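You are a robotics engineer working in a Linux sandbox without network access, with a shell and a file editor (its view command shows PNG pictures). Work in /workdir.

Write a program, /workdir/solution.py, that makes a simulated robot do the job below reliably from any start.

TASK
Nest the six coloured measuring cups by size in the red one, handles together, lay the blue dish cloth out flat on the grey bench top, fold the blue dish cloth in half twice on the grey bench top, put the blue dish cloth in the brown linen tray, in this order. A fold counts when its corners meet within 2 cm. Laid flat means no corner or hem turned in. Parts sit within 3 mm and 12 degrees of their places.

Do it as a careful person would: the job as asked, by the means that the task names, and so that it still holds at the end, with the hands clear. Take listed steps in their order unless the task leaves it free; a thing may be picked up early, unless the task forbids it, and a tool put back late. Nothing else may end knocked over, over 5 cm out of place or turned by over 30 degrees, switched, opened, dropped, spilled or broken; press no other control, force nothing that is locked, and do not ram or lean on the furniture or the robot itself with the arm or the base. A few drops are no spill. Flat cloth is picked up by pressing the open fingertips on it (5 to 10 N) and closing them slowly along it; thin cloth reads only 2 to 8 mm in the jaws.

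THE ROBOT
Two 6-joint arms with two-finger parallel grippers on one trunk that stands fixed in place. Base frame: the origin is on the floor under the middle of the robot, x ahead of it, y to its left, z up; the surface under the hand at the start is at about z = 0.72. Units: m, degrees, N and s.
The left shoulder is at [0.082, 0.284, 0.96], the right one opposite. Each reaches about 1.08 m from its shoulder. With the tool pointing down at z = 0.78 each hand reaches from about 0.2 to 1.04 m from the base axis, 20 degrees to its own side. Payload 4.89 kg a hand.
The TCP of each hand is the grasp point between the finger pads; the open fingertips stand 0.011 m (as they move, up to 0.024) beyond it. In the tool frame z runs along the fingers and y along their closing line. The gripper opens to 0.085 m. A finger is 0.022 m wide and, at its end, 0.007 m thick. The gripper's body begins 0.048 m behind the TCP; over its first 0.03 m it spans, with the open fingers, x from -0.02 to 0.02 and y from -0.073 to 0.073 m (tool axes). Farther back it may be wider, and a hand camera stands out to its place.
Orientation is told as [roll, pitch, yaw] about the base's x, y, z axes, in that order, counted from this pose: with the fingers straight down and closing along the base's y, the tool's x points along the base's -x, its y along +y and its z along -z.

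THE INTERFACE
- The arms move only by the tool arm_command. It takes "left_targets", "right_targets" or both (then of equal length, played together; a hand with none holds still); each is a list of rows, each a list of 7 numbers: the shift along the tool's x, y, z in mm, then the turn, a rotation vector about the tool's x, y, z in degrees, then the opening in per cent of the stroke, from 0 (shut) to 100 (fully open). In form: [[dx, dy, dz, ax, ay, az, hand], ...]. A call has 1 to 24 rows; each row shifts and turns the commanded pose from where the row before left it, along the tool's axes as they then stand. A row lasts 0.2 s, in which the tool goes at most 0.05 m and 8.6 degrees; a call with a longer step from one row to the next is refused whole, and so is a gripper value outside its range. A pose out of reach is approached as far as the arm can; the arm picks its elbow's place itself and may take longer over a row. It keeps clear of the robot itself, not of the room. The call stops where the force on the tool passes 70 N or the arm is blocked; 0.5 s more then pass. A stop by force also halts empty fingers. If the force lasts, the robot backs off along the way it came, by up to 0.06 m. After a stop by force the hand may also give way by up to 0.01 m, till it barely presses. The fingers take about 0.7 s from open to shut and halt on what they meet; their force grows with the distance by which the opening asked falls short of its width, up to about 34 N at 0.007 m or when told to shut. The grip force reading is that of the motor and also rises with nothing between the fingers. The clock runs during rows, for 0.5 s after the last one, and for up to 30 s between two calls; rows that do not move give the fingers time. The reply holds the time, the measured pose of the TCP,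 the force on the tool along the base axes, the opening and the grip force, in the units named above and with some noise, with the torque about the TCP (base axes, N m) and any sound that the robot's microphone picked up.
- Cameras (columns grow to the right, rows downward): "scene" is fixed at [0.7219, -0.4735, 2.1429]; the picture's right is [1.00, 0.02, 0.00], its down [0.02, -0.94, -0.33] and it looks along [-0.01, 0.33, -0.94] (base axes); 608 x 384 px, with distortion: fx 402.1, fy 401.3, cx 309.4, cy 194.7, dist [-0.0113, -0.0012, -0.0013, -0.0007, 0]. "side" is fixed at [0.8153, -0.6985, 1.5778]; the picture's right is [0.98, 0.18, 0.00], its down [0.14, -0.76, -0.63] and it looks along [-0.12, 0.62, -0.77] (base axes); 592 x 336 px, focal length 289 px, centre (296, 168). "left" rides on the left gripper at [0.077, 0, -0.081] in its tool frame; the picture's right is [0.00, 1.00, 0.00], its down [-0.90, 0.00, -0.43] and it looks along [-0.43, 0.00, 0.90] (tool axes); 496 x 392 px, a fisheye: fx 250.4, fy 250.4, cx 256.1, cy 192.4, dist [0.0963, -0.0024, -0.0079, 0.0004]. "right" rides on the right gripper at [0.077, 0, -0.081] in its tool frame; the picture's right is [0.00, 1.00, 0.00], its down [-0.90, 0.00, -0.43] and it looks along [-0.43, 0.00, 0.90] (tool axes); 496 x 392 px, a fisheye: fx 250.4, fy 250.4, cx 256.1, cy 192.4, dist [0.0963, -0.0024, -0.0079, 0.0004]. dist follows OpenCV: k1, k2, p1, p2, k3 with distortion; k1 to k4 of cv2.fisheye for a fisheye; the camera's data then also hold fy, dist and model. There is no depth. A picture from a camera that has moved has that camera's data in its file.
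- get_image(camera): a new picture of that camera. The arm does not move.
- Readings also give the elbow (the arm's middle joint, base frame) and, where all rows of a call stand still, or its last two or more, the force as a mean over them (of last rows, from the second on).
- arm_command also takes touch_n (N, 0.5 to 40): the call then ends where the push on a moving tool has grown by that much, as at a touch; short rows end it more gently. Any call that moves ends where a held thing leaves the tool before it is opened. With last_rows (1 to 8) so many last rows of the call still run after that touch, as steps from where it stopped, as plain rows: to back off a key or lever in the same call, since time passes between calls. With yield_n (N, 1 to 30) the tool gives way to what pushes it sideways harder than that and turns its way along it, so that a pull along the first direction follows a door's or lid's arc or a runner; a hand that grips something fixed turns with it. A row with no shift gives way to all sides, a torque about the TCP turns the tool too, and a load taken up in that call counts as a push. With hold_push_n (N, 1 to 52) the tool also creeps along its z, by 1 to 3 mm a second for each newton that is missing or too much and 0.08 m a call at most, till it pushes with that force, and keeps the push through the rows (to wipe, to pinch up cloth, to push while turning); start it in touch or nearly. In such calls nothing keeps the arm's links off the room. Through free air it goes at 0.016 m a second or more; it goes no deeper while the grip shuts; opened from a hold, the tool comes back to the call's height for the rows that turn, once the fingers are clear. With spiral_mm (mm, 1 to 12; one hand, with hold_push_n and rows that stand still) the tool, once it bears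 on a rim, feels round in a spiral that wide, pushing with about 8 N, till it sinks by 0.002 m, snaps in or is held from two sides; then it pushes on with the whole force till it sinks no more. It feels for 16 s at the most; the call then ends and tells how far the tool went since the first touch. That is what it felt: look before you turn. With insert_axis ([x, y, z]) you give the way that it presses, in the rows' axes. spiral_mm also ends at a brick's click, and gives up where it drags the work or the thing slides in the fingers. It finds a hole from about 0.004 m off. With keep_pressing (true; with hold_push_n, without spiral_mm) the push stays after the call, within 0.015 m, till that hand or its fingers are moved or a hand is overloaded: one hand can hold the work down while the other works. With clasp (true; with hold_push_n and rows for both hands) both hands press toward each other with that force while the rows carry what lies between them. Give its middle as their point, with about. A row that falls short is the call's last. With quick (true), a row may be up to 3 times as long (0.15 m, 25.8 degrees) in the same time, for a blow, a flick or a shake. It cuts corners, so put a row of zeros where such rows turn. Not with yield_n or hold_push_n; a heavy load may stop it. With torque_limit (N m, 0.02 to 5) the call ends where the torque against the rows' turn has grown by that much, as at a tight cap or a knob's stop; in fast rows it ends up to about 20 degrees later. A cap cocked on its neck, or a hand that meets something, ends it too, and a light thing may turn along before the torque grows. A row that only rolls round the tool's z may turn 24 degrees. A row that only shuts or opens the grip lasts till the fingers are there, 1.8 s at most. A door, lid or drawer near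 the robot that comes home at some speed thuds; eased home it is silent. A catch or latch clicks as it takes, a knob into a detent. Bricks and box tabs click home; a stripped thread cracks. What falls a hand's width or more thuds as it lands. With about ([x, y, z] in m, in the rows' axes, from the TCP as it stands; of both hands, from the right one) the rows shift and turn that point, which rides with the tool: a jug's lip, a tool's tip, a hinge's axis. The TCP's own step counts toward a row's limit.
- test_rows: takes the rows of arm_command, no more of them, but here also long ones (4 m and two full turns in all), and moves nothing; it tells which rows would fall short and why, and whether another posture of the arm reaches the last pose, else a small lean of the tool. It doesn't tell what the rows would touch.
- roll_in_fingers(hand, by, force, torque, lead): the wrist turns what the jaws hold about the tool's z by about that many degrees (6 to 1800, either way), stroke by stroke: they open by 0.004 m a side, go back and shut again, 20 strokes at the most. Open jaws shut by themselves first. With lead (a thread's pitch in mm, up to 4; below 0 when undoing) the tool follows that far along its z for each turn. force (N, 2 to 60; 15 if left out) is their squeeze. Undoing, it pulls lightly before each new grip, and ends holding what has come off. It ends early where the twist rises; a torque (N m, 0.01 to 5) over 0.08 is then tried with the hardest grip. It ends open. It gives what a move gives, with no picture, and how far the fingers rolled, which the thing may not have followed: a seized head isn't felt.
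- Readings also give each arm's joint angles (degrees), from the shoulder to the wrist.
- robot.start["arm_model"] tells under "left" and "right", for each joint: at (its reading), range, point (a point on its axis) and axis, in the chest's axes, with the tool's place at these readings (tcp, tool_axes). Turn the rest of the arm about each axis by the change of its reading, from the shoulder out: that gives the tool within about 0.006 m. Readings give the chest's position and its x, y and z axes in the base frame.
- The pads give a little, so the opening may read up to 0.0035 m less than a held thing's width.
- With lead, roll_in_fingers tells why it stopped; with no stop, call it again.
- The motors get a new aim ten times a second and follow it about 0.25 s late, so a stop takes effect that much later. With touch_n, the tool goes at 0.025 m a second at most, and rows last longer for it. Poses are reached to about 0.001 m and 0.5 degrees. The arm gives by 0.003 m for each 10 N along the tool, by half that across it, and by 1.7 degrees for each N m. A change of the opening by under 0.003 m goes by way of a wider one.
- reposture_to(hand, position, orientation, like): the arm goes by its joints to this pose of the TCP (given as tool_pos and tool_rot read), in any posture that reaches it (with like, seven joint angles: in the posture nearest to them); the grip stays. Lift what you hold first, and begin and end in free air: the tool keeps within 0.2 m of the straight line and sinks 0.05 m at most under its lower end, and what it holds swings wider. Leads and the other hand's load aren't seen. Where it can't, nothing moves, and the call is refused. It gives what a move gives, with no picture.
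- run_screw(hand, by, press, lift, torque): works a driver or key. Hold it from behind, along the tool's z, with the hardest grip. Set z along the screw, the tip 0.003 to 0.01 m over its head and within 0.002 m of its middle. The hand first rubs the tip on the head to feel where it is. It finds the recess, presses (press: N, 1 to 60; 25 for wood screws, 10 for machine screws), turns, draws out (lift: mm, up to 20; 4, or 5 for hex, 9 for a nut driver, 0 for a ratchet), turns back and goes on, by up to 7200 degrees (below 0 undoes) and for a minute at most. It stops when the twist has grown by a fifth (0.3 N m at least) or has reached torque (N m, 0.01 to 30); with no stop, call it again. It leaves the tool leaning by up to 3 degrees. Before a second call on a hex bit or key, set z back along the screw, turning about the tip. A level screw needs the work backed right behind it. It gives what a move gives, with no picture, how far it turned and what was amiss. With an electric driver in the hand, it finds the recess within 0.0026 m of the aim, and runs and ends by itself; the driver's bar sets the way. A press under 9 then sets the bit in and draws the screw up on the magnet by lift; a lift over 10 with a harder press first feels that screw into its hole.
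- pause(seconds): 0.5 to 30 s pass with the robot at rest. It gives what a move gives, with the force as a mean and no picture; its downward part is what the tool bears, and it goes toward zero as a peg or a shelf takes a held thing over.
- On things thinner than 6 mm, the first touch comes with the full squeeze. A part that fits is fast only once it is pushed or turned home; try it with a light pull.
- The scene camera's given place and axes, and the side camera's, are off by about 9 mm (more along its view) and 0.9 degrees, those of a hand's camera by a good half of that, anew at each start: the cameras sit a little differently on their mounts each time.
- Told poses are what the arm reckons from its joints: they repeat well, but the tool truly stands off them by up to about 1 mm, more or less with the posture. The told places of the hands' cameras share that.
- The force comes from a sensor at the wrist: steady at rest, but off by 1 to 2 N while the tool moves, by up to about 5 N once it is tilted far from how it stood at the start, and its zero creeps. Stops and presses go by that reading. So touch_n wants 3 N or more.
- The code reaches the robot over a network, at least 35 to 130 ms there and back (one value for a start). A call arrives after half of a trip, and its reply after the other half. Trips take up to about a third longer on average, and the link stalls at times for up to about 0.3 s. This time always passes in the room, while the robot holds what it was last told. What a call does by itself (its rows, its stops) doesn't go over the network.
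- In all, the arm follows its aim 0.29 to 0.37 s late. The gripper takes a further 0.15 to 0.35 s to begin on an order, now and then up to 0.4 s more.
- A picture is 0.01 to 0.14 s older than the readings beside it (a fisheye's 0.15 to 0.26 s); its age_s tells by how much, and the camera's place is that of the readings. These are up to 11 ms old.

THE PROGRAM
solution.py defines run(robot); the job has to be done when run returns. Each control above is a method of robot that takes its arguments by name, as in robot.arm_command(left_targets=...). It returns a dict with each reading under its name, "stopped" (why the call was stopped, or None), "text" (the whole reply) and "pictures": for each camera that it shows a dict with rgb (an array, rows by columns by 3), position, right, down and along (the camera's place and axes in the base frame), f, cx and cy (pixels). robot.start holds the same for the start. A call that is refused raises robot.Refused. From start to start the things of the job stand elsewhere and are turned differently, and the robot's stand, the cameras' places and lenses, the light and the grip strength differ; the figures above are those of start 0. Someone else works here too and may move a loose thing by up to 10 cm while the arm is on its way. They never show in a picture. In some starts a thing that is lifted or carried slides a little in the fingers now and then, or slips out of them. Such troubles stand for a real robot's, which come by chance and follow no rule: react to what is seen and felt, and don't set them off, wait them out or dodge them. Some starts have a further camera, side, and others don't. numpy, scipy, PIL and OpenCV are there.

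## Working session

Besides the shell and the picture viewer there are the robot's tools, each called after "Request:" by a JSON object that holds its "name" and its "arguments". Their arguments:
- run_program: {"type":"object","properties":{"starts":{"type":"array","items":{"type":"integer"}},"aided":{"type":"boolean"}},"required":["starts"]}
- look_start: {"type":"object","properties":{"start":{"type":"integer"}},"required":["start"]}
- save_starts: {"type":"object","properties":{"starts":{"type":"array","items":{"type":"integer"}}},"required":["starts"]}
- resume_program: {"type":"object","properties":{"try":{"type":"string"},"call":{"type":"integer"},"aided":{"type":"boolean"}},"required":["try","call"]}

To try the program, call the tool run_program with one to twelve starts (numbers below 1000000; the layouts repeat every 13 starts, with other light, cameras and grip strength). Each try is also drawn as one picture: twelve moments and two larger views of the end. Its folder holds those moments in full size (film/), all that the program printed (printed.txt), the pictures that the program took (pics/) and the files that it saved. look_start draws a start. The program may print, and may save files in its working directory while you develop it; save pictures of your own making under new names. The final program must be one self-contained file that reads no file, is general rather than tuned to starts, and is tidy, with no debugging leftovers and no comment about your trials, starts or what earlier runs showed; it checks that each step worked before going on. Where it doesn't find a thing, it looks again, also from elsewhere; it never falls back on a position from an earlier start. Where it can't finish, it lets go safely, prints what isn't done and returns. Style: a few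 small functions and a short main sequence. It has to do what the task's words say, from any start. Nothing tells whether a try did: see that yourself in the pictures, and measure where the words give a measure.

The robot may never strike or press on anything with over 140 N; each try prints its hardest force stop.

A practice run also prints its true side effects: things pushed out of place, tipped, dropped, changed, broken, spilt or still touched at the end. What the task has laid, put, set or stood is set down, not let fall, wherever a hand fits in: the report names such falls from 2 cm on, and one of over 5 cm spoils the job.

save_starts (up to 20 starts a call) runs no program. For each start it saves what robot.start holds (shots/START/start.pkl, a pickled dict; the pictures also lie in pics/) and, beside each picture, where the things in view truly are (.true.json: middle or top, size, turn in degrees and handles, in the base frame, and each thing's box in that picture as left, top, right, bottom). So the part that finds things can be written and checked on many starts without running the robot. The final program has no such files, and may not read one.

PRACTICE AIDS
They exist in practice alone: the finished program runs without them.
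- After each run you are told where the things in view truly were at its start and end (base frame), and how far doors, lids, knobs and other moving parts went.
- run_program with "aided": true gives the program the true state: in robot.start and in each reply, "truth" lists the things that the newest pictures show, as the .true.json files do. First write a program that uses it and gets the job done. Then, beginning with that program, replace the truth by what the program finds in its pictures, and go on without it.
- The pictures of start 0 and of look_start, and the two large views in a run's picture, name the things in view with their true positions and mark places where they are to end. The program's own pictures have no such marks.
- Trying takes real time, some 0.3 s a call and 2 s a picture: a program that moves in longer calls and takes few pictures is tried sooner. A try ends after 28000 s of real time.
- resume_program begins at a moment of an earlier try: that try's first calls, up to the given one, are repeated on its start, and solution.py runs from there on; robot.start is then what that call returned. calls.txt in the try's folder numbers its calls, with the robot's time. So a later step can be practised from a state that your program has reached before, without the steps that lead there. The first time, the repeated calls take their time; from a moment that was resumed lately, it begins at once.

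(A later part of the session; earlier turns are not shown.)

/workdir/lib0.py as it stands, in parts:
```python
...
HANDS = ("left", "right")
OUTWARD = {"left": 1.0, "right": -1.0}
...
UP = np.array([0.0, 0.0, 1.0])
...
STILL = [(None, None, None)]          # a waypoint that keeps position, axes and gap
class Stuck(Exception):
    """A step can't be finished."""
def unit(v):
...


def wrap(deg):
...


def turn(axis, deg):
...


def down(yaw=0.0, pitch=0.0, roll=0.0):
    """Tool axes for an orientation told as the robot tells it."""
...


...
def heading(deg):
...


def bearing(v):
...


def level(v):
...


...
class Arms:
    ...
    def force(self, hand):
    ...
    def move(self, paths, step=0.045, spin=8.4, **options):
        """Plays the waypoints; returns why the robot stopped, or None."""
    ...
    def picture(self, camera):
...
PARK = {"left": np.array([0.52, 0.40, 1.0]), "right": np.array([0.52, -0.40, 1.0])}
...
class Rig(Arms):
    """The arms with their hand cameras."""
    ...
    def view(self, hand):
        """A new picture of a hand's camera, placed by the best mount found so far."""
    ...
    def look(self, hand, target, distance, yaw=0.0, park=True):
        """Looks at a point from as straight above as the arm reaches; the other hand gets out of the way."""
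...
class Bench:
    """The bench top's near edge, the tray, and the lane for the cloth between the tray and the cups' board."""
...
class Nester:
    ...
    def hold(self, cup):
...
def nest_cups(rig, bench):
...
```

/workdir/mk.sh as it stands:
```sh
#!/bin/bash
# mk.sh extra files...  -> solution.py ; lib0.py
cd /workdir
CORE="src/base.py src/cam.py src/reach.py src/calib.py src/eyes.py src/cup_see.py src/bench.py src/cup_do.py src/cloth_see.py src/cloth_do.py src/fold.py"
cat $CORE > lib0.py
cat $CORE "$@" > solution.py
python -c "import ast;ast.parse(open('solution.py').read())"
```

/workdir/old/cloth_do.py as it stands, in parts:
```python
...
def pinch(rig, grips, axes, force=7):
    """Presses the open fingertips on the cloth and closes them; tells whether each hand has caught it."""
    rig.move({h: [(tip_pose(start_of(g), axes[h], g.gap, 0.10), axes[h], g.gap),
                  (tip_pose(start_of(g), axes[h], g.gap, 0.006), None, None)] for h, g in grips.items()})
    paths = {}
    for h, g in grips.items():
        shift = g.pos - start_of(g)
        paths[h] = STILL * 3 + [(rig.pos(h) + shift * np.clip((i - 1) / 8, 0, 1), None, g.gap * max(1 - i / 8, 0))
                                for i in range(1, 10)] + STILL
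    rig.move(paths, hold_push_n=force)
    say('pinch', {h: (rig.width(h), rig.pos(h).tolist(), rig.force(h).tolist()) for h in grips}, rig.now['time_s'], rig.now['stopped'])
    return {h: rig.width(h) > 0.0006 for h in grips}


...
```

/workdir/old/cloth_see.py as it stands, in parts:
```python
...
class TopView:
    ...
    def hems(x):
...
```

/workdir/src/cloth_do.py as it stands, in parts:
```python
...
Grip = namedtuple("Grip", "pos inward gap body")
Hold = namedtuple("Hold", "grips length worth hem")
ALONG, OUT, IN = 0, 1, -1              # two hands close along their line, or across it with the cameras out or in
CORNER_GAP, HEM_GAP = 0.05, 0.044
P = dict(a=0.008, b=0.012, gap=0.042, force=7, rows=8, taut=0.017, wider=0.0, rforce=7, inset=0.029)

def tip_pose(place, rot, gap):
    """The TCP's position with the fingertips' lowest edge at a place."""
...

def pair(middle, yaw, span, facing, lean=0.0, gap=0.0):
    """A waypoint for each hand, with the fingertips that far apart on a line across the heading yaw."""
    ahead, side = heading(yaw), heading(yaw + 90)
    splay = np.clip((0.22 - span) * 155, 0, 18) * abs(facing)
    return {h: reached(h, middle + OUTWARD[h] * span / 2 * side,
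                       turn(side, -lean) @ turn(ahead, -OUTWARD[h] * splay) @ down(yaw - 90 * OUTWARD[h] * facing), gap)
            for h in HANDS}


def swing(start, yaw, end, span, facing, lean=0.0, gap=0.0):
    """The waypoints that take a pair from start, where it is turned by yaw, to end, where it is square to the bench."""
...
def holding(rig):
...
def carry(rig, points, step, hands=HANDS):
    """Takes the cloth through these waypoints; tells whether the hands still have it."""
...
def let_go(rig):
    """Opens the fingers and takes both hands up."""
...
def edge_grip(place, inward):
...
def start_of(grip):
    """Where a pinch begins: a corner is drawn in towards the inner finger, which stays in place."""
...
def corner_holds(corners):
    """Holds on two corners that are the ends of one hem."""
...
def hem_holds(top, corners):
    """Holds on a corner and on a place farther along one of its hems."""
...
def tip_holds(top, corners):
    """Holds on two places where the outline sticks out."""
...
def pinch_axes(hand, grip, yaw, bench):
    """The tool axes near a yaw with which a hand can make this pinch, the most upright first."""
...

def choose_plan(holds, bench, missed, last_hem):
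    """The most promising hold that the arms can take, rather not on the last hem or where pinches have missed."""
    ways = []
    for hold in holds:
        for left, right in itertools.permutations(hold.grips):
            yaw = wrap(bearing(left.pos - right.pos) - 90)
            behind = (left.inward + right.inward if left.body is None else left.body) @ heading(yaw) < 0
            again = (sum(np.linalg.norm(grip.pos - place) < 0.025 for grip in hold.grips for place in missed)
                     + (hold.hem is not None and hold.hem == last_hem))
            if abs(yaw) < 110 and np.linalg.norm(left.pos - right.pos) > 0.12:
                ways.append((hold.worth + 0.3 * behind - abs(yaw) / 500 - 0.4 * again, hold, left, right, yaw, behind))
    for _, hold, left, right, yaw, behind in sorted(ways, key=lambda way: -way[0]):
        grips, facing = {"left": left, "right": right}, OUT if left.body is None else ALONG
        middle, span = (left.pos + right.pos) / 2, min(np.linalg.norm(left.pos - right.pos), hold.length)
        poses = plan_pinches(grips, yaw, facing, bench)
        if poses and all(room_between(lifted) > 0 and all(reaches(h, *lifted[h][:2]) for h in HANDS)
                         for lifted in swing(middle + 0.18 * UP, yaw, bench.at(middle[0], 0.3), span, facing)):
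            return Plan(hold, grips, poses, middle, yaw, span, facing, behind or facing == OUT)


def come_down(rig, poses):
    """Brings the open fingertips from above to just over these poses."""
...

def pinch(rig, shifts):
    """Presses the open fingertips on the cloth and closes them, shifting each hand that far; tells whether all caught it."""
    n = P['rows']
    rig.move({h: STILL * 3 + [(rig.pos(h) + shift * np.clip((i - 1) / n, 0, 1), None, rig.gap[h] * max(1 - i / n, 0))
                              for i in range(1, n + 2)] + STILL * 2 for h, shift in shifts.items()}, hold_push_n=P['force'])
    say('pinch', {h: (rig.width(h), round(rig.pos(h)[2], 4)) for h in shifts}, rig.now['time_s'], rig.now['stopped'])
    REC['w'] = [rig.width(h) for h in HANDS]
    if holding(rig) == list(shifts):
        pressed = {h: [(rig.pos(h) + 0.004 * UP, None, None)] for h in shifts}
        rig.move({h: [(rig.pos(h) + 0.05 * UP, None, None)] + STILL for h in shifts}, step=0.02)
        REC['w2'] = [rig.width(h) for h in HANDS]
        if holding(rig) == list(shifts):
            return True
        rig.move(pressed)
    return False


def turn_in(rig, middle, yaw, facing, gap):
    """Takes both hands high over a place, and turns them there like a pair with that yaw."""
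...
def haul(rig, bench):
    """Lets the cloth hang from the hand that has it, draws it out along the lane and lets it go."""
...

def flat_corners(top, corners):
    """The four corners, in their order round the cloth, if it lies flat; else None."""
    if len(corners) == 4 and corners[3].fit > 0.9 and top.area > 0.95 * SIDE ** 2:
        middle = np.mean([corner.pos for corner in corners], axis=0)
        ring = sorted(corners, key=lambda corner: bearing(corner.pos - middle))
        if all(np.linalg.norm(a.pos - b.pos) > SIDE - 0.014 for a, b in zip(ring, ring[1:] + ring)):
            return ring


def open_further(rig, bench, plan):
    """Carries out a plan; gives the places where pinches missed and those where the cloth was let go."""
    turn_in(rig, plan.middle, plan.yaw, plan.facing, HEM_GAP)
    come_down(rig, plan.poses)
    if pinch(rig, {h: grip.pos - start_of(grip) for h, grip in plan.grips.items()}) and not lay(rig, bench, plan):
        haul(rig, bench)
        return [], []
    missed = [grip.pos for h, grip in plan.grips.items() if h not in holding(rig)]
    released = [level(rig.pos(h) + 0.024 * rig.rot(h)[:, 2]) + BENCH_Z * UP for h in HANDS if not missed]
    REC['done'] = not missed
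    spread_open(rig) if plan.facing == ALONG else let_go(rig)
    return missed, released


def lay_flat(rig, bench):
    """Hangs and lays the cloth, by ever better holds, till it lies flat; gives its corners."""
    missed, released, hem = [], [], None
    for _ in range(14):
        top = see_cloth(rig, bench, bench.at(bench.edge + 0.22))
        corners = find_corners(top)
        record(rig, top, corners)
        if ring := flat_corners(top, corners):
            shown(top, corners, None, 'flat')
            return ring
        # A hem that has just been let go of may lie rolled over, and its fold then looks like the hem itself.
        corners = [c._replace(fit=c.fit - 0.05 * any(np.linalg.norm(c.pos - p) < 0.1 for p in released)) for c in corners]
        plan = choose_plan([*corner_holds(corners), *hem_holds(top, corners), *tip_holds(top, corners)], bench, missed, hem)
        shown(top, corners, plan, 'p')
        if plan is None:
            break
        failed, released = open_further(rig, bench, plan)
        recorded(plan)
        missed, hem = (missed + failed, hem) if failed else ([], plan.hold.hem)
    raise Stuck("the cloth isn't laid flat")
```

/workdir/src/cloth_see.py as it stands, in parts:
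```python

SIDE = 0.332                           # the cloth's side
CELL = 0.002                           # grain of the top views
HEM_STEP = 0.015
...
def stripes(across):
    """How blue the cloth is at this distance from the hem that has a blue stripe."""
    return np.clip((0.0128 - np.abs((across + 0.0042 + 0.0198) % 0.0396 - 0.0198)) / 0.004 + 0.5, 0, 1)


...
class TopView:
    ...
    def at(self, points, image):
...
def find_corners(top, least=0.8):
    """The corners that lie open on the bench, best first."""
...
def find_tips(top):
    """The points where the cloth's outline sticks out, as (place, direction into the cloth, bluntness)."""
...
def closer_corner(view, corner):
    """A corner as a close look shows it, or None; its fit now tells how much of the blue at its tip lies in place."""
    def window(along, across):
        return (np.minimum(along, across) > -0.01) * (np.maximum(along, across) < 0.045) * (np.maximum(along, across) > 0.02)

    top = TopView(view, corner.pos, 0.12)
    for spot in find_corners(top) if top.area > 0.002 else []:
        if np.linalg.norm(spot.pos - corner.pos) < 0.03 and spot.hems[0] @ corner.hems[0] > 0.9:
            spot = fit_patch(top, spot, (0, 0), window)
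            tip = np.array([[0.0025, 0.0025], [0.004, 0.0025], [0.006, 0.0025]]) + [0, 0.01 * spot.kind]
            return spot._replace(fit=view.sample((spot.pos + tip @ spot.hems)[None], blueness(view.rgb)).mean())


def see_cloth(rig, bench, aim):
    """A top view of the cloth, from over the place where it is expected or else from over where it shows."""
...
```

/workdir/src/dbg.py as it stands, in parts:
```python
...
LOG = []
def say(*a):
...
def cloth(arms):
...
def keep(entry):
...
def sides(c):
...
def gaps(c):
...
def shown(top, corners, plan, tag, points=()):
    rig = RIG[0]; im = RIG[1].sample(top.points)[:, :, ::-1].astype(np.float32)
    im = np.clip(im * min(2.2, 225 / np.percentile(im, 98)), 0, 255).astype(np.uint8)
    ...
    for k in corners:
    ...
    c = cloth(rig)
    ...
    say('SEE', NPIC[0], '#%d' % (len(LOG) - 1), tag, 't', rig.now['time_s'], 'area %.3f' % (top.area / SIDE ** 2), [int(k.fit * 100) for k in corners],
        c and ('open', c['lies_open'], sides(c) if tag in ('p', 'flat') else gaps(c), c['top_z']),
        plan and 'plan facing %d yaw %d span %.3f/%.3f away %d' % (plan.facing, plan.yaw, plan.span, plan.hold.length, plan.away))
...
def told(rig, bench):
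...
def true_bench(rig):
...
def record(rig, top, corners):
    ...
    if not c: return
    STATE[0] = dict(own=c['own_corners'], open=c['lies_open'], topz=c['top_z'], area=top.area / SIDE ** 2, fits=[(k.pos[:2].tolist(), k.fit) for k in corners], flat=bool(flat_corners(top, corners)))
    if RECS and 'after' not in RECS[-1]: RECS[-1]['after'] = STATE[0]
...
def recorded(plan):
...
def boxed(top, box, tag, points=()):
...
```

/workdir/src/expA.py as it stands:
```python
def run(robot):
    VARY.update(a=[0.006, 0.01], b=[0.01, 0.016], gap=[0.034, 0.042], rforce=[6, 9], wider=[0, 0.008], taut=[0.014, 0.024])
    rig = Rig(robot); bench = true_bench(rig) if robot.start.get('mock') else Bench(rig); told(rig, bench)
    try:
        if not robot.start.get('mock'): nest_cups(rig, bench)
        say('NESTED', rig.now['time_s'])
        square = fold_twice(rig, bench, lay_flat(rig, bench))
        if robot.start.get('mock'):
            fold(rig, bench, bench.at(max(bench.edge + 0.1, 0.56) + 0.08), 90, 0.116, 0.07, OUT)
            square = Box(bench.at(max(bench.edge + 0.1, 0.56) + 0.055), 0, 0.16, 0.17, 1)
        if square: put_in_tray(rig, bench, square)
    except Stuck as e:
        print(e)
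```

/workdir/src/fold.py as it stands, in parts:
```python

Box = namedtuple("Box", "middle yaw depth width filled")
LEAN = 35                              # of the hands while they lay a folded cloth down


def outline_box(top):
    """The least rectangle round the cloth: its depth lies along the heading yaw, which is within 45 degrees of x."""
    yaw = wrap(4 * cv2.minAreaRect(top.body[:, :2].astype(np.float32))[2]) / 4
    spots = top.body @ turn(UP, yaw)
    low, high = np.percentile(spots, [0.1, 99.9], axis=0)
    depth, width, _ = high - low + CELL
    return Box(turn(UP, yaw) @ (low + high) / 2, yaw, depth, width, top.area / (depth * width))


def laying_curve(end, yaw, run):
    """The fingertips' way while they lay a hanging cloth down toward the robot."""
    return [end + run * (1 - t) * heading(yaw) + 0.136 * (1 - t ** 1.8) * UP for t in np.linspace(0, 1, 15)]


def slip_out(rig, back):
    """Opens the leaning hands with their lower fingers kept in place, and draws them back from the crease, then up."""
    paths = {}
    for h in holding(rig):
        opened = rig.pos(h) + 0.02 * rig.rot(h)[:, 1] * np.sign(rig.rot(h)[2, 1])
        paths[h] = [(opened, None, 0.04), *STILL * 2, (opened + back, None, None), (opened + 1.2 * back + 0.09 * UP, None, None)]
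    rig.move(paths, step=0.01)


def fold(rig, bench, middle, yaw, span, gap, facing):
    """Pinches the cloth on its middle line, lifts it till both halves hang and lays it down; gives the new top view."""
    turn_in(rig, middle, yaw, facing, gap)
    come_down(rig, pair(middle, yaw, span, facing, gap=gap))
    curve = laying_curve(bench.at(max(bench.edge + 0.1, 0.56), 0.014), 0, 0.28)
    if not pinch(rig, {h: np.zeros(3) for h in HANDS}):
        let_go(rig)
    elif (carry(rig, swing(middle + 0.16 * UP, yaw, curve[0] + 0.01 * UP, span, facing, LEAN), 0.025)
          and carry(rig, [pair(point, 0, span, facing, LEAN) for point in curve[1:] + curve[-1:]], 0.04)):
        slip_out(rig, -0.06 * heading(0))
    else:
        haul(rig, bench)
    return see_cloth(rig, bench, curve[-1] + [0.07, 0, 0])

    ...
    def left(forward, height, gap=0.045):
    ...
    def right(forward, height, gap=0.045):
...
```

View /workdir/view/a.png

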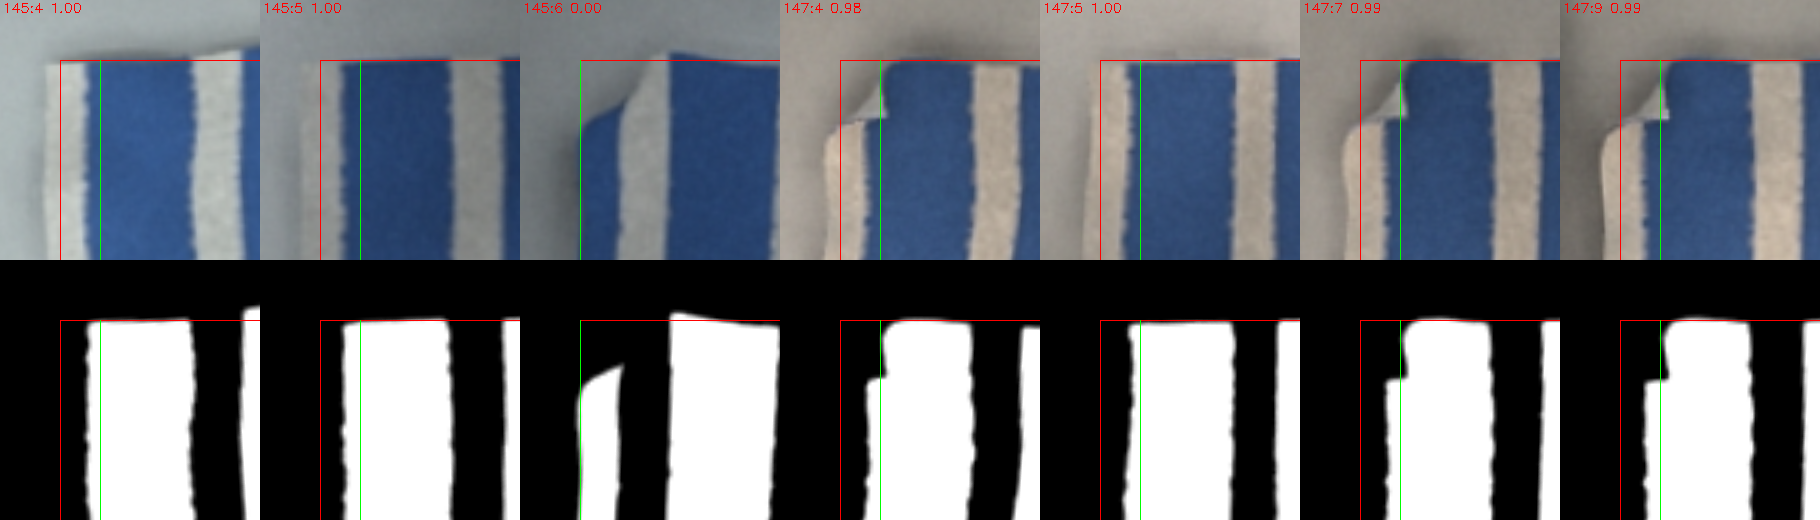

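```bash
cd /workdir && python - <<'E'
def sub(path, old, new, count=1):
    s=open(path).read(); assert old in s, (path, old); open(path,'w').write(s.replace(old,new,count))
sub('src/cloth_see.py','SIDE = 0.332','SIDE = 0.333')
sub('src/cloth_see.py','(across + 0.0042 + 0.0198) % 0.0396 - 0.0198','(across + 0.0042 + PERIOD / 2) % PERIOD - PERIOD / 2')
sub('src/cloth_see.py','CELL = 0.002 ','PERIOD, WHITE_HEM = 0.0393, 0.01       # of its stripes; the one along a hem is white, the opposite one blue\nCELL = 0.002 ')
sub('src/cloth_see.py','+ [0, 0.01 * spot.kind]','+ [0, (WHITE_HEM - 0.0005) * spot.kind]')
p='src/cloth_do.py'
sub(p,"P = dict(a=0.008, b=0.012, gap=0.042, force=7, rows=8, taut=0.017, wider=0.0, rforce=7, inset=0.029)","P = dict(a=0.012, b=0.012, gap=0.042, force=7, rows=8, taut=0.015, wider=0.004, rforce=6, inset=0.029, gap1=0.05, gap2=0.083, force2=12)")
sub(p,'def pinch(rig, shifts):','def pinch(rig, shifts, force=7):')
sub(p,"hold_push_n=P['force'])","hold_push_n=force)")
sub(p,'def choose_plan(holds, bench, missed, last_hem):','def choose_plan(holds, bench, missed=(), last_hem=None, flip=False):')
sub(p,'if abs(yaw) < 110 and np.linalg.norm(left.pos - right.pos) > 0.12:','if abs(yaw) < 110 and np.linalg.norm(left.pos - right.pos) > 0.12 and not (flip and behind):')
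s=open(p).read(); i=s.index('def flat_corners'); j=s.index('def open_further'); k=s.index('def lay_flat')
s=s[:i]+s[j:k]+'''def fetch(rig, bench, top, missed):
    """Takes the cloth with one hand, by a tip or else by its middle, and hauls it into the lane; gives where that missed."""
    middle = top.body[np.linalg.norm(top.body - top.body.mean(axis=0), axis=1).argmin()]
    grips = [edge_grip(place, inward) for place, inward, _ in find_tips(top)] + [Grip(middle, heading(yaw), 0.07, None) for yaw in (0, 90)]
    grips.sort(key=lambda grip: sum(np.linalg.norm(grip.pos - place) < 0.025 for place in missed))
    for grip, hand in itertools.product(grips, HANDS[::-1]):
        for _, pose in pinch_axes(hand, grip, -60 * OUTWARD[hand], bench):
            rig.move({h: [(PARK[h], down(), HEM_GAP)] for h in HANDS})
            come_down(rig, {hand: pose})
            caught = pinch(rig, {hand: np.zeros(3)})
            say('FETCH', hand, grip.pos, caught)
            haul(rig, bench)
            return [] if caught else [grip.pos]
    raise Stuck("the cloth lies where no hand gets at it")


def open_ring(top, corners):
    """The four corners, in their order round the cloth, if it lies about open; else None."""
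    if len(corners) >= 4 and top.area > 0.935 * SIDE ** 2:
        middle = np.mean([corner.pos for corner in corners[:4]], axis=0)
        ring = sorted(corners[:4], key=lambda corner: bearing(corner.pos - middle))
        if shortest_side(ring)[0] > SIDE - 0.036:
            return ring


def shortest_side(ring):
    return min(((np.linalg.norm(a.pos - b.pos), a, b) for a, b in zip(ring, ring[1:] + ring)), key=lambda side: side[0])


def sweep(rig, bench, corner):
    """Brushes outward just over a corner with shut fingers, which turns back a tip that lies curled on top."""
    inward, hand = unit(corner.hems.sum(axis=0)), HANDS[int(corner.pos[1] < bench.lane)]
    for _, (pos, rot, gap) in pinch_axes(hand, Grip(corner.pos, inward, 0.0, None), -45 * OUTWARD[hand], bench):
        rig.move({h: [(PARK[h], down(), None)] for h in HANDS})
        come_down(rig, {hand: (pos + 0.045 * inward, rot, gap)})
        rig.move({hand: [(pos + 0.045 * inward + 0.002 * UP, None, None), (pos + 0.002 * UP, None, None)]}, step=0.006)
        rig.move({hand: STILL * 5}, hold_push_n=5)
        return let_go(rig)


def smooth(rig, bench, length, a, b):
    """Presses on two corners and draws them apart, which takes the waves out of the hem between them."""
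    grips = []
    for corner, way in ((a, unit(b.pos - a.pos)), (b, unit(a.pos - b.pos))):
        body = corner.hems[np.abs(corner.hems @ way).argmin()]
        grips.append(Grip(corner.pos + 0.018 * way + 0.016 * body, way, 0.0, body))
    if plan := choose_plan([Hold(grips, 0.3, 0, None)], bench):
        turn_in(rig, plan.middle, plan.yaw, ALONG, 0.0)
        come_down(rig, plan.poses)
        rig.move({h: STILL * 4 + [(rig.pos(h) - (SIDE + 0.008 - length) / 2 * grip.inward, None, None)] + STILL
                  for h, grip in plan.grips.items()}, step=0.003, hold_push_n=5)
        say('smooth', length, rig.force('left'), rig.force('right'))
        let_go(rig)
        turn_in(rig, plan.middle, 0, ALONG, HEM_GAP)


def touch_up(rig, bench, ring):
    """Looks closely at the corners, sweeps their tips and smooths short hems; gives the corners as last seen, or None."""
    for attempt in range(4):
        ring = [closer_corner(rig.look(HANDS[int(c.pos[1] < bench.lane)], c.pos + 0.02 * c.hems.sum(axis=0), 0.25), c) for c in ring]
        closed(rig, ring)
        if None in ring:
            return None
        curled = [corner for corner in ring if corner.fit < 0.5]
        if attempt == 3 or (attempt if curled else shortest_side(ring)[0] > SIDE - 0.009):
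            return ring
        for corner in curled:
            sweep(rig, bench, corner)
        if not curled:
            smooth(rig, bench, *shortest_side(ring))


def lay_flat(rig, bench):
    """Hangs and lays the cloth, by ever better holds, till it lies flat; gives its corners."""
    missed, released, hem = [], [], None
    for _ in range(20):
        top = see_cloth(rig, bench, bench.at(bench.edge + 0.22))
        corners, tucked, plan = find_corners(top), [], None
        record(rig, top, corners)
        if ring := open_ring(top, corners):
            shown(top, corners, None, 'open')
            if ring := touch_up(rig, bench, ring):
                tucked = [corner.pos for corner in ring if corner.fit < 0.5]
                if not tucked and shortest_side(ring)[0] > SIDE - 0.015:
                    return ring
            top = see_cloth(rig, bench, top.body.mean(axis=0))
            corners = find_corners(top)
        # A hem that has just been let go of may lie rolled over, and its fold then looks like the hem itself.
        corners = [c._replace(fit=c.fit - 0.05 * any(np.linalg.norm(c.pos - p) < 0.1 for p in released)) for c in corners]
        holds = list(hem_holds(top, corners))
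        if tucked:                     # a tip under the cloth can be swept once the cloth is turned over
            plan = choose_plan([h for h in holds if all(np.linalg.norm(g.pos - tucked[0]) > 0.25 for g in h.grips)], bench, flip=True)
        plan = plan or choose_plan([*corner_holds(corners), *holds, *tip_holds(top, corners)], bench, missed, hem)
        shown(top, corners, plan, 'p')
        failed, released = open_further(rig, bench, plan) if plan else (fetch(rig, bench, top, missed), [])
        plan and recorded(plan)
        missed, hem = (missed + failed, hem) if failed else ([], plan and plan.hold.hem)
    raise Stuck("the cloth isn't laid flat")
'''
open(p,'w').write(s)
sub('src/dbg.py',"flat=bool(flat_corners(top, corners))","flat=bool(open_ring(top, corners))")
sub('src/dbg.py',"tag in ('p', 'flat')","tag in ('p', 'open')")
open('src/dbg.py','a').write('''
def closed(rig, ring):
    rig.picture('right'); c = None
    for e in LOG[::-1]:
        c = c or next((t for t in e[2].get('truth', []) if t['name'] == 'blue dish cloth'), None)
    oc = np.array(c['own_corners'])
    say('CLOSE #%d' % (len(LOG) - 4), rig.now['time_s'], sides(c), c['top_z'], 'seen %d' % (1000 * shortest_side(ring)[0]) if None not in ring else '',
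        *['None' if k is None else '%.1f:%d,%d' % (k.fit, *np.round((oc[np.linalg.norm(oc - k.pos, axis=1).argmin()] - k.pos) @ k.hems.T * 1000)) for k in ring])
def phase(rig, tag, cam='left'):
    rig.picture(cam); keep((tag, cam, {**rig.now, **rig.shot})); c = cloth(rig)
    if c:
        oc = np.array(c['own_corners']); say('PH #%d' % (len(LOG) - 1), tag, gaps(c), ((oc - level(oc.mean(0)) - 0.72 * UP) * 1000).round().astype(int).tolist(), c['top_z'])
''')
open('src/fold.py','w').write('''

Box = namedtuple("Box", "middle yaw depth width filled")
LEAN = 35                              # of the hands while they lay a folded cloth down
BITE = 0.04                            # how much of the folded cloth the fingers take in


def outline_box(top):
    """The least rectangle round the cloth: its depth lies along the heading yaw, which is within 45 degrees of x."""
    yaw = wrap(4 * cv2.minAreaRect(top.body[:, :2].astype(np.float32))[2]) / 4
    spots = top.body @ turn(UP, yaw)
    low, high = np.percentile(spots, [0.1, 99.9], axis=0)
    depth, width, _ = high - low + CELL
    return Box(turn(UP, yaw) @ (low + high) / 2, yaw, depth, width, top.area / (depth * width))


def laying_curve(end, yaw, run, hanging):
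    """The fingertips' way while they lay so much hanging cloth down toward the robot."""
    return [end + run * (1 - t) * heading(yaw) + hanging * (1 - t ** 1.8) * UP for t in np.linspace(0, 1, 15)]


def slip_out(rig, back):
    """Opens the leaning hands with their lower fingers kept in place, and draws them back from the crease, then up."""
    paths = {}
    for h in holding(rig):
        opened = rig.pos(h) + 0.02 * rig.rot(h)[:, 1] * np.sign(rig.rot(h)[2, 1])
        paths[h] = [(opened, None, 0.04), *STILL * 2, (opened + back, None, None), (opened + 1.2 * back + 0.09 * UP, None, None)]
    rig.move(paths, step=0.01)


def fold(rig, bench, middle, yaw, span, gap, facing, force):
    """Pinches the cloth on its middle line, lifts it till both halves hang and lays it down; gives the new top view."""
    turn_in(rig, middle, yaw, facing, gap)
    come_down(rig, pair(middle, yaw, span, facing, gap=gap))
    curve = laying_curve(bench.at(max(bench.edge + 0.1, 0.56), 0.014), 0, 0.28, (SIDE - gap) / 2)
    if not pinch(rig, {h: np.zeros(3) for h in HANDS}, force):
        let_go(rig)
    elif (carry(rig, swing(middle + 0.17 * UP, yaw, curve[0] + 0.01 * UP, span, facing, LEAN), 0.025)
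          and not phase(rig, 'hang') and carry(rig, [pair(point, 0, span, facing, LEAN) for point in curve[1:] + curve[-1:]], 0.04)):
        phase(rig, 'laid')
        slip_out(rig, -0.06 * heading(0))
    else:
        haul(rig, bench)
    return see_cloth(rig, bench, curve[-1] + [0.07, 0, 0])


def fold_twice(rig, bench, ring):
    """Folds the flat cloth in half and in half again; gives its outline's box, or None if a fold is off."""
    middles = [(a.pos + b.pos) / 2 for a, b in zip(ring, ring[1:] + ring)]
    right, *_, left = sorted(middles, key=lambda point: point[1])
    yaw = bearing(left - right) - 90
    top = fold(rig, bench, (left + right) / 2, yaw, 0.262, P['gap1'], IN, 7)
    strip = outline_box(top)
    boxed(top, strip, 'fold1')
    if not (strip.depth < SIDE / 2 + 0.015 and abs(strip.width - SIDE) < 0.025):
        return None
    white_hem = unit(sum((corner.kind - 0.5) * corner.pos for corner in ring)) @ heading(yaw + 90)
    middle = strip.middle + (0.081 - strip.depth / 2) * heading(strip.yaw) + WHITE_HEM / 2 * white_hem * heading(strip.yaw + 90)
    top = fold(rig, bench, middle, strip.yaw + 90, 0.116, P['gap2'], OUT, P['force2'])
    square = outline_box(top)
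    boxed(top, square, 'fold2', [middle])
    return square if max(square.depth, square.width) < SIDE / 2 + 0.025 else None


def take_folded(rig, square):
    """Pinches all layers of the folded cloth at its crease with the right hand; tells whether it has them."""
    ahead = heading(square.yaw)
    grip = Grip(square.middle + (BITE - square.depth / 2) * ahead, ahead, BITE + 0.014, heading(square.yaw + 90))
    rot = down(square.yaw + 90)
    come_down(rig, {"right": (tip_pose(start_of(grip) + 0.004 * UP, rot, grip.gap), rot, grip.gap)})
    return pinch(rig, {"right": grip.pos - start_of(grip)})


def put_in_tray(rig, bench, square):
    """Carries the folded cloth to the tray and lays it in; gives the top view that follows."""
    if take_folded(rig, square):
        phase(rig, 'taken', 'right')
        yaw, hanging = bench.tray.yaw, SIDE / 2 - BITE
        end = bench.tray.middle + (BITE - SIDE / 4) * heading(yaw) + 0.014 * UP
        curve = [pair(point, yaw, 0, OUT, LEAN, splay=0) for point in laying_curve(end, yaw, 0.2, hanging + 0.01)]
        lift = pair(square.middle + 0.2 * UP, square.yaw, 0, OUT, LEAN / 2, splay=0)
        over = pair(end + 0.2 * heading(yaw) + 0.19 * UP, yaw, 0, OUT, LEAN, splay=0)
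        if carry(rig, [lift, over, curve[0]], 0.025, ["right"]) and not phase(rig, 'hang', 'right') and carry(rig, curve[1:] + curve[-1:], 0.04, ["right"]):
            phase(rig, 'laid', 'right')
            slip_out(rig, -0.045 * heading(yaw) + 0.02 * UP)
    let_go(rig)
    top = see_cloth(rig, bench, bench.tray.middle)
    boxed(top, outline_box(top), 'tray')
    return top
''')
sub(p,'def pair(middle, yaw, span, facing, lean=0.0, gap=0.0):','def pair(middle, yaw, span, facing, lean=0.0, gap=0.0, splay=18):')
sub(p,'np.clip((0.22 - span) * 155, 0, 18)','np.clip((0.22 - span) * 155, 0, splay)')
open('src/expA.py','w').write('''def run(robot):
    mock = robot.start.get('mock')
    rig = Rig(robot); bench = true_bench(rig) if mock else Bench(rig); told(rig, bench)
    try:
        if not mock: nest_cups(rig, bench)
        say('NESTED', rig.now['time_s'])
        for cycle in range(2):
            square = fold_twice(rig, bench, lay_flat(rig, bench))
            if mock:
                fold(rig, bench, bench.at(max(bench.edge + 0.1, 0.56) + 0.08), 90, 0.116, P['gap2'], OUT, 12)
                square = Box(bench.at(max(bench.edge + 0.1, 0.56) + 0.055), 0, 0.16, 0.17, 1)
                top = see_cloth(rig, bench, bench.at(0.7)); ring = open_ring(top, find_corners(top))
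                sweep(rig, bench, ring[0]); smooth(rig, bench, 0.31, ring[0], ring[1]); smooth(rig, bench, 0.31, ring[1], ring[2]); smooth(rig, bench, 0.31, ring[2], ring[3]); fetch(rig, bench, top, [])
            if square: put_in_tray(rig, bench, square)
            if mock or rig.now['time_s'] > 480: break
    except Stuck as e:
        print(e)
''')
E
./mk.sh src/dbg.py src/expA.py; python t12.py 026_start145:4,5,6 027_start147:3,4,5,6,7,9 | sed 's/| c. k. [0-9.]* \[[ 0-9-]*[0-9][0-9][ 0-9-]*\]$//'; for s in 8 0 5; do python mock.py $s flat 2>&1 | tail -12;  done; cut -c1-150 /tmp/mock/out.txt | tail -22
```

```text
026_start145 4 c1 k1 1.00 [0 1]
026_start145 5 c2 k1 1.00 [0 0]
026_start145 6 c3 k0 0.00 [15 16] 
027_start147 3 c0 k0 0.81 [87  0] | c0 k0 0.88 [ 0 -1]
027_start147 4 c1 k1 0.00 [14 13] 
027_start147 5 c2 k1 1.00 [ 2 -1]
027_start147 6 c3 k0 1.00 [3 0]
027_start147 7 c1 k1 0.00 [14 14] 
027_start147 9 c1 k1 0.00 [15 15] 
calls 64 time 176
reach 38 right [0.865 0.058 0.813] 0.816
reach 38 right [0.865 0.058 0.843] 0.82
calls 58 time 165
reach 42 right [0.869 0.081 0.814] 0.816
reach 42 right [0.869 0.081 0.844] 0.819
calls 63 time 174
NESTED 0.0
SEE 0 #0 open t 2.2 area 1.001 [99, 99, 99, 99] ('open', 0.23, [186, 93, 32, 230], 0.787) None
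CLOSE #1 13.0 [186, 93, 32, 230] 0.787 seen 330 1.0:115,86 1.0:187,88 1.0:65,51 1.0:108,158
pinch {'left': (0.002, np.float64(0.7483)), 'right': (0.002, np.float64(0.7483))} 21.2 None
PH #5 hang [32, 93, 98, 186, 230, 250] [[-48, 18, 1], [-42, -75, 1], [-10, -72, 1], [101, 130, 1]] 0.787
PH #6 laid [32, 93, 98, 186, 230, 250] [[-48, 18, 1], [-42, -75, 1], [-10, -72, 1], [101, 130, 1]] 0.787
SEE 1 #7 fold1 t 37.8 area 1.001 [] ('open', 0.23, [32, 93, 98, 186, 230, 250], 0.787) None
BOX fold1 [0.712, -0.077] yaw 3.1 depth 0.340 width 0.330 filled 0.99 [[0.656, -0.065, 0.721], [0.662, -0.158, 0.721], [0.694, -0.155, 0.721], [0.805,
pinch {'left': (0.002, np.float64(0.7404)), 'right': (0.002, np.float64(0.7404))} 50.0 None
PH #8 hang [32, 93, 98, 186, 230, 250] [[-48, 18, 1], [-42, -75, 1], [-10, -72, 1], [101, 130, 1]] 0.787
PH #9 laid [32, 93, 98, 186, 230, 250] [[-48, 18, 1], [-42, -75, 1], [-10, -72, 1], [101, 130, 1]] 0.787
smooth 0.31 [0.0, 0.0, 0.0] [0.0, 0.0, 0.0]
smooth 0.31 [0.0, 0.0, 0.0] [0.0, 0.0, 0.0]
smooth 0.31 [0.0, 0.0, 0.0] [0.0, 0.0, 0.0]
pinch {'right': (0.002, np.float64(0.7493))} 130.8 None
FETCH right [0.8682, -0.2122, 0.721] True
pinch {'right': (0.002, np.float64(0.7505))} 148.8 None
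PH #12 taken [32, 93, 98, 186, 230, 250] [[-48, 18, 1], [-42, -75, 1], [-10, -72, 1], [101, 130, 1]] 0.787
PH #13 hang [32, 93, 98, 186, 230, 250] [[-48, 18, 1], [-42, -75, 1], [-10, -72, 1], [101, 130, 1]] 0.787
PH #14 laid [32, 93, 98, 186, 230, 250] [[-48, 18, 1], [-42, -75, 1], [-10, -72, 1], [101, 130, 1]] 0.787
SEE 2 #17 tray t 173.6 area 1.001 [] ('open', 0.23, [32, 93, 98, 186, 230, 250], 0.787) None
BOX tray [0.712, -0.077] yaw 3.0 depth 0.340 width 0.330 filled 0.99 [[0.656, -0.065, 0.721], [0.662, -0.158, 0.721], [0.694, -0.155, 0.721], [0.805, 
```

```bash
cd /workdir; ls; wc -l src/*.py solution.py
```

```text
an.py
corners.py
data.py
lib0.py
loadlog.py
logsheet.py
mk.sh
mock.py
old
pics
row.py
runs
sheet.py
shots
sm.sh
solution.py
src
start0
t10.py
t11.py
t12.py
t13.py
t2.py
t3.py
t4.py
t5.py
t6.py
t7.py
t8.py
t9.py
t_cup.py
tops.py
tuck.py
tuck2.py
view
zoom.py
   139 src/base.py
   100 src/bench.py
    65 src/calib.py
    51 src/cam.py
   335 src/cloth_do.py
   166 src/cloth_see.py
   304 src/cup_do.py
   189 src/cup_see.py
   121 src/dbg.py
    17 src/expA.py
    19 src/expB.py
    21 src/expC.py
    17 src/expD.py
    32 src/exph.py
    41 src/eyes.py
    89 src/fold.py
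    65 src/reach.py
  1682 solution.py
  3453 total
```

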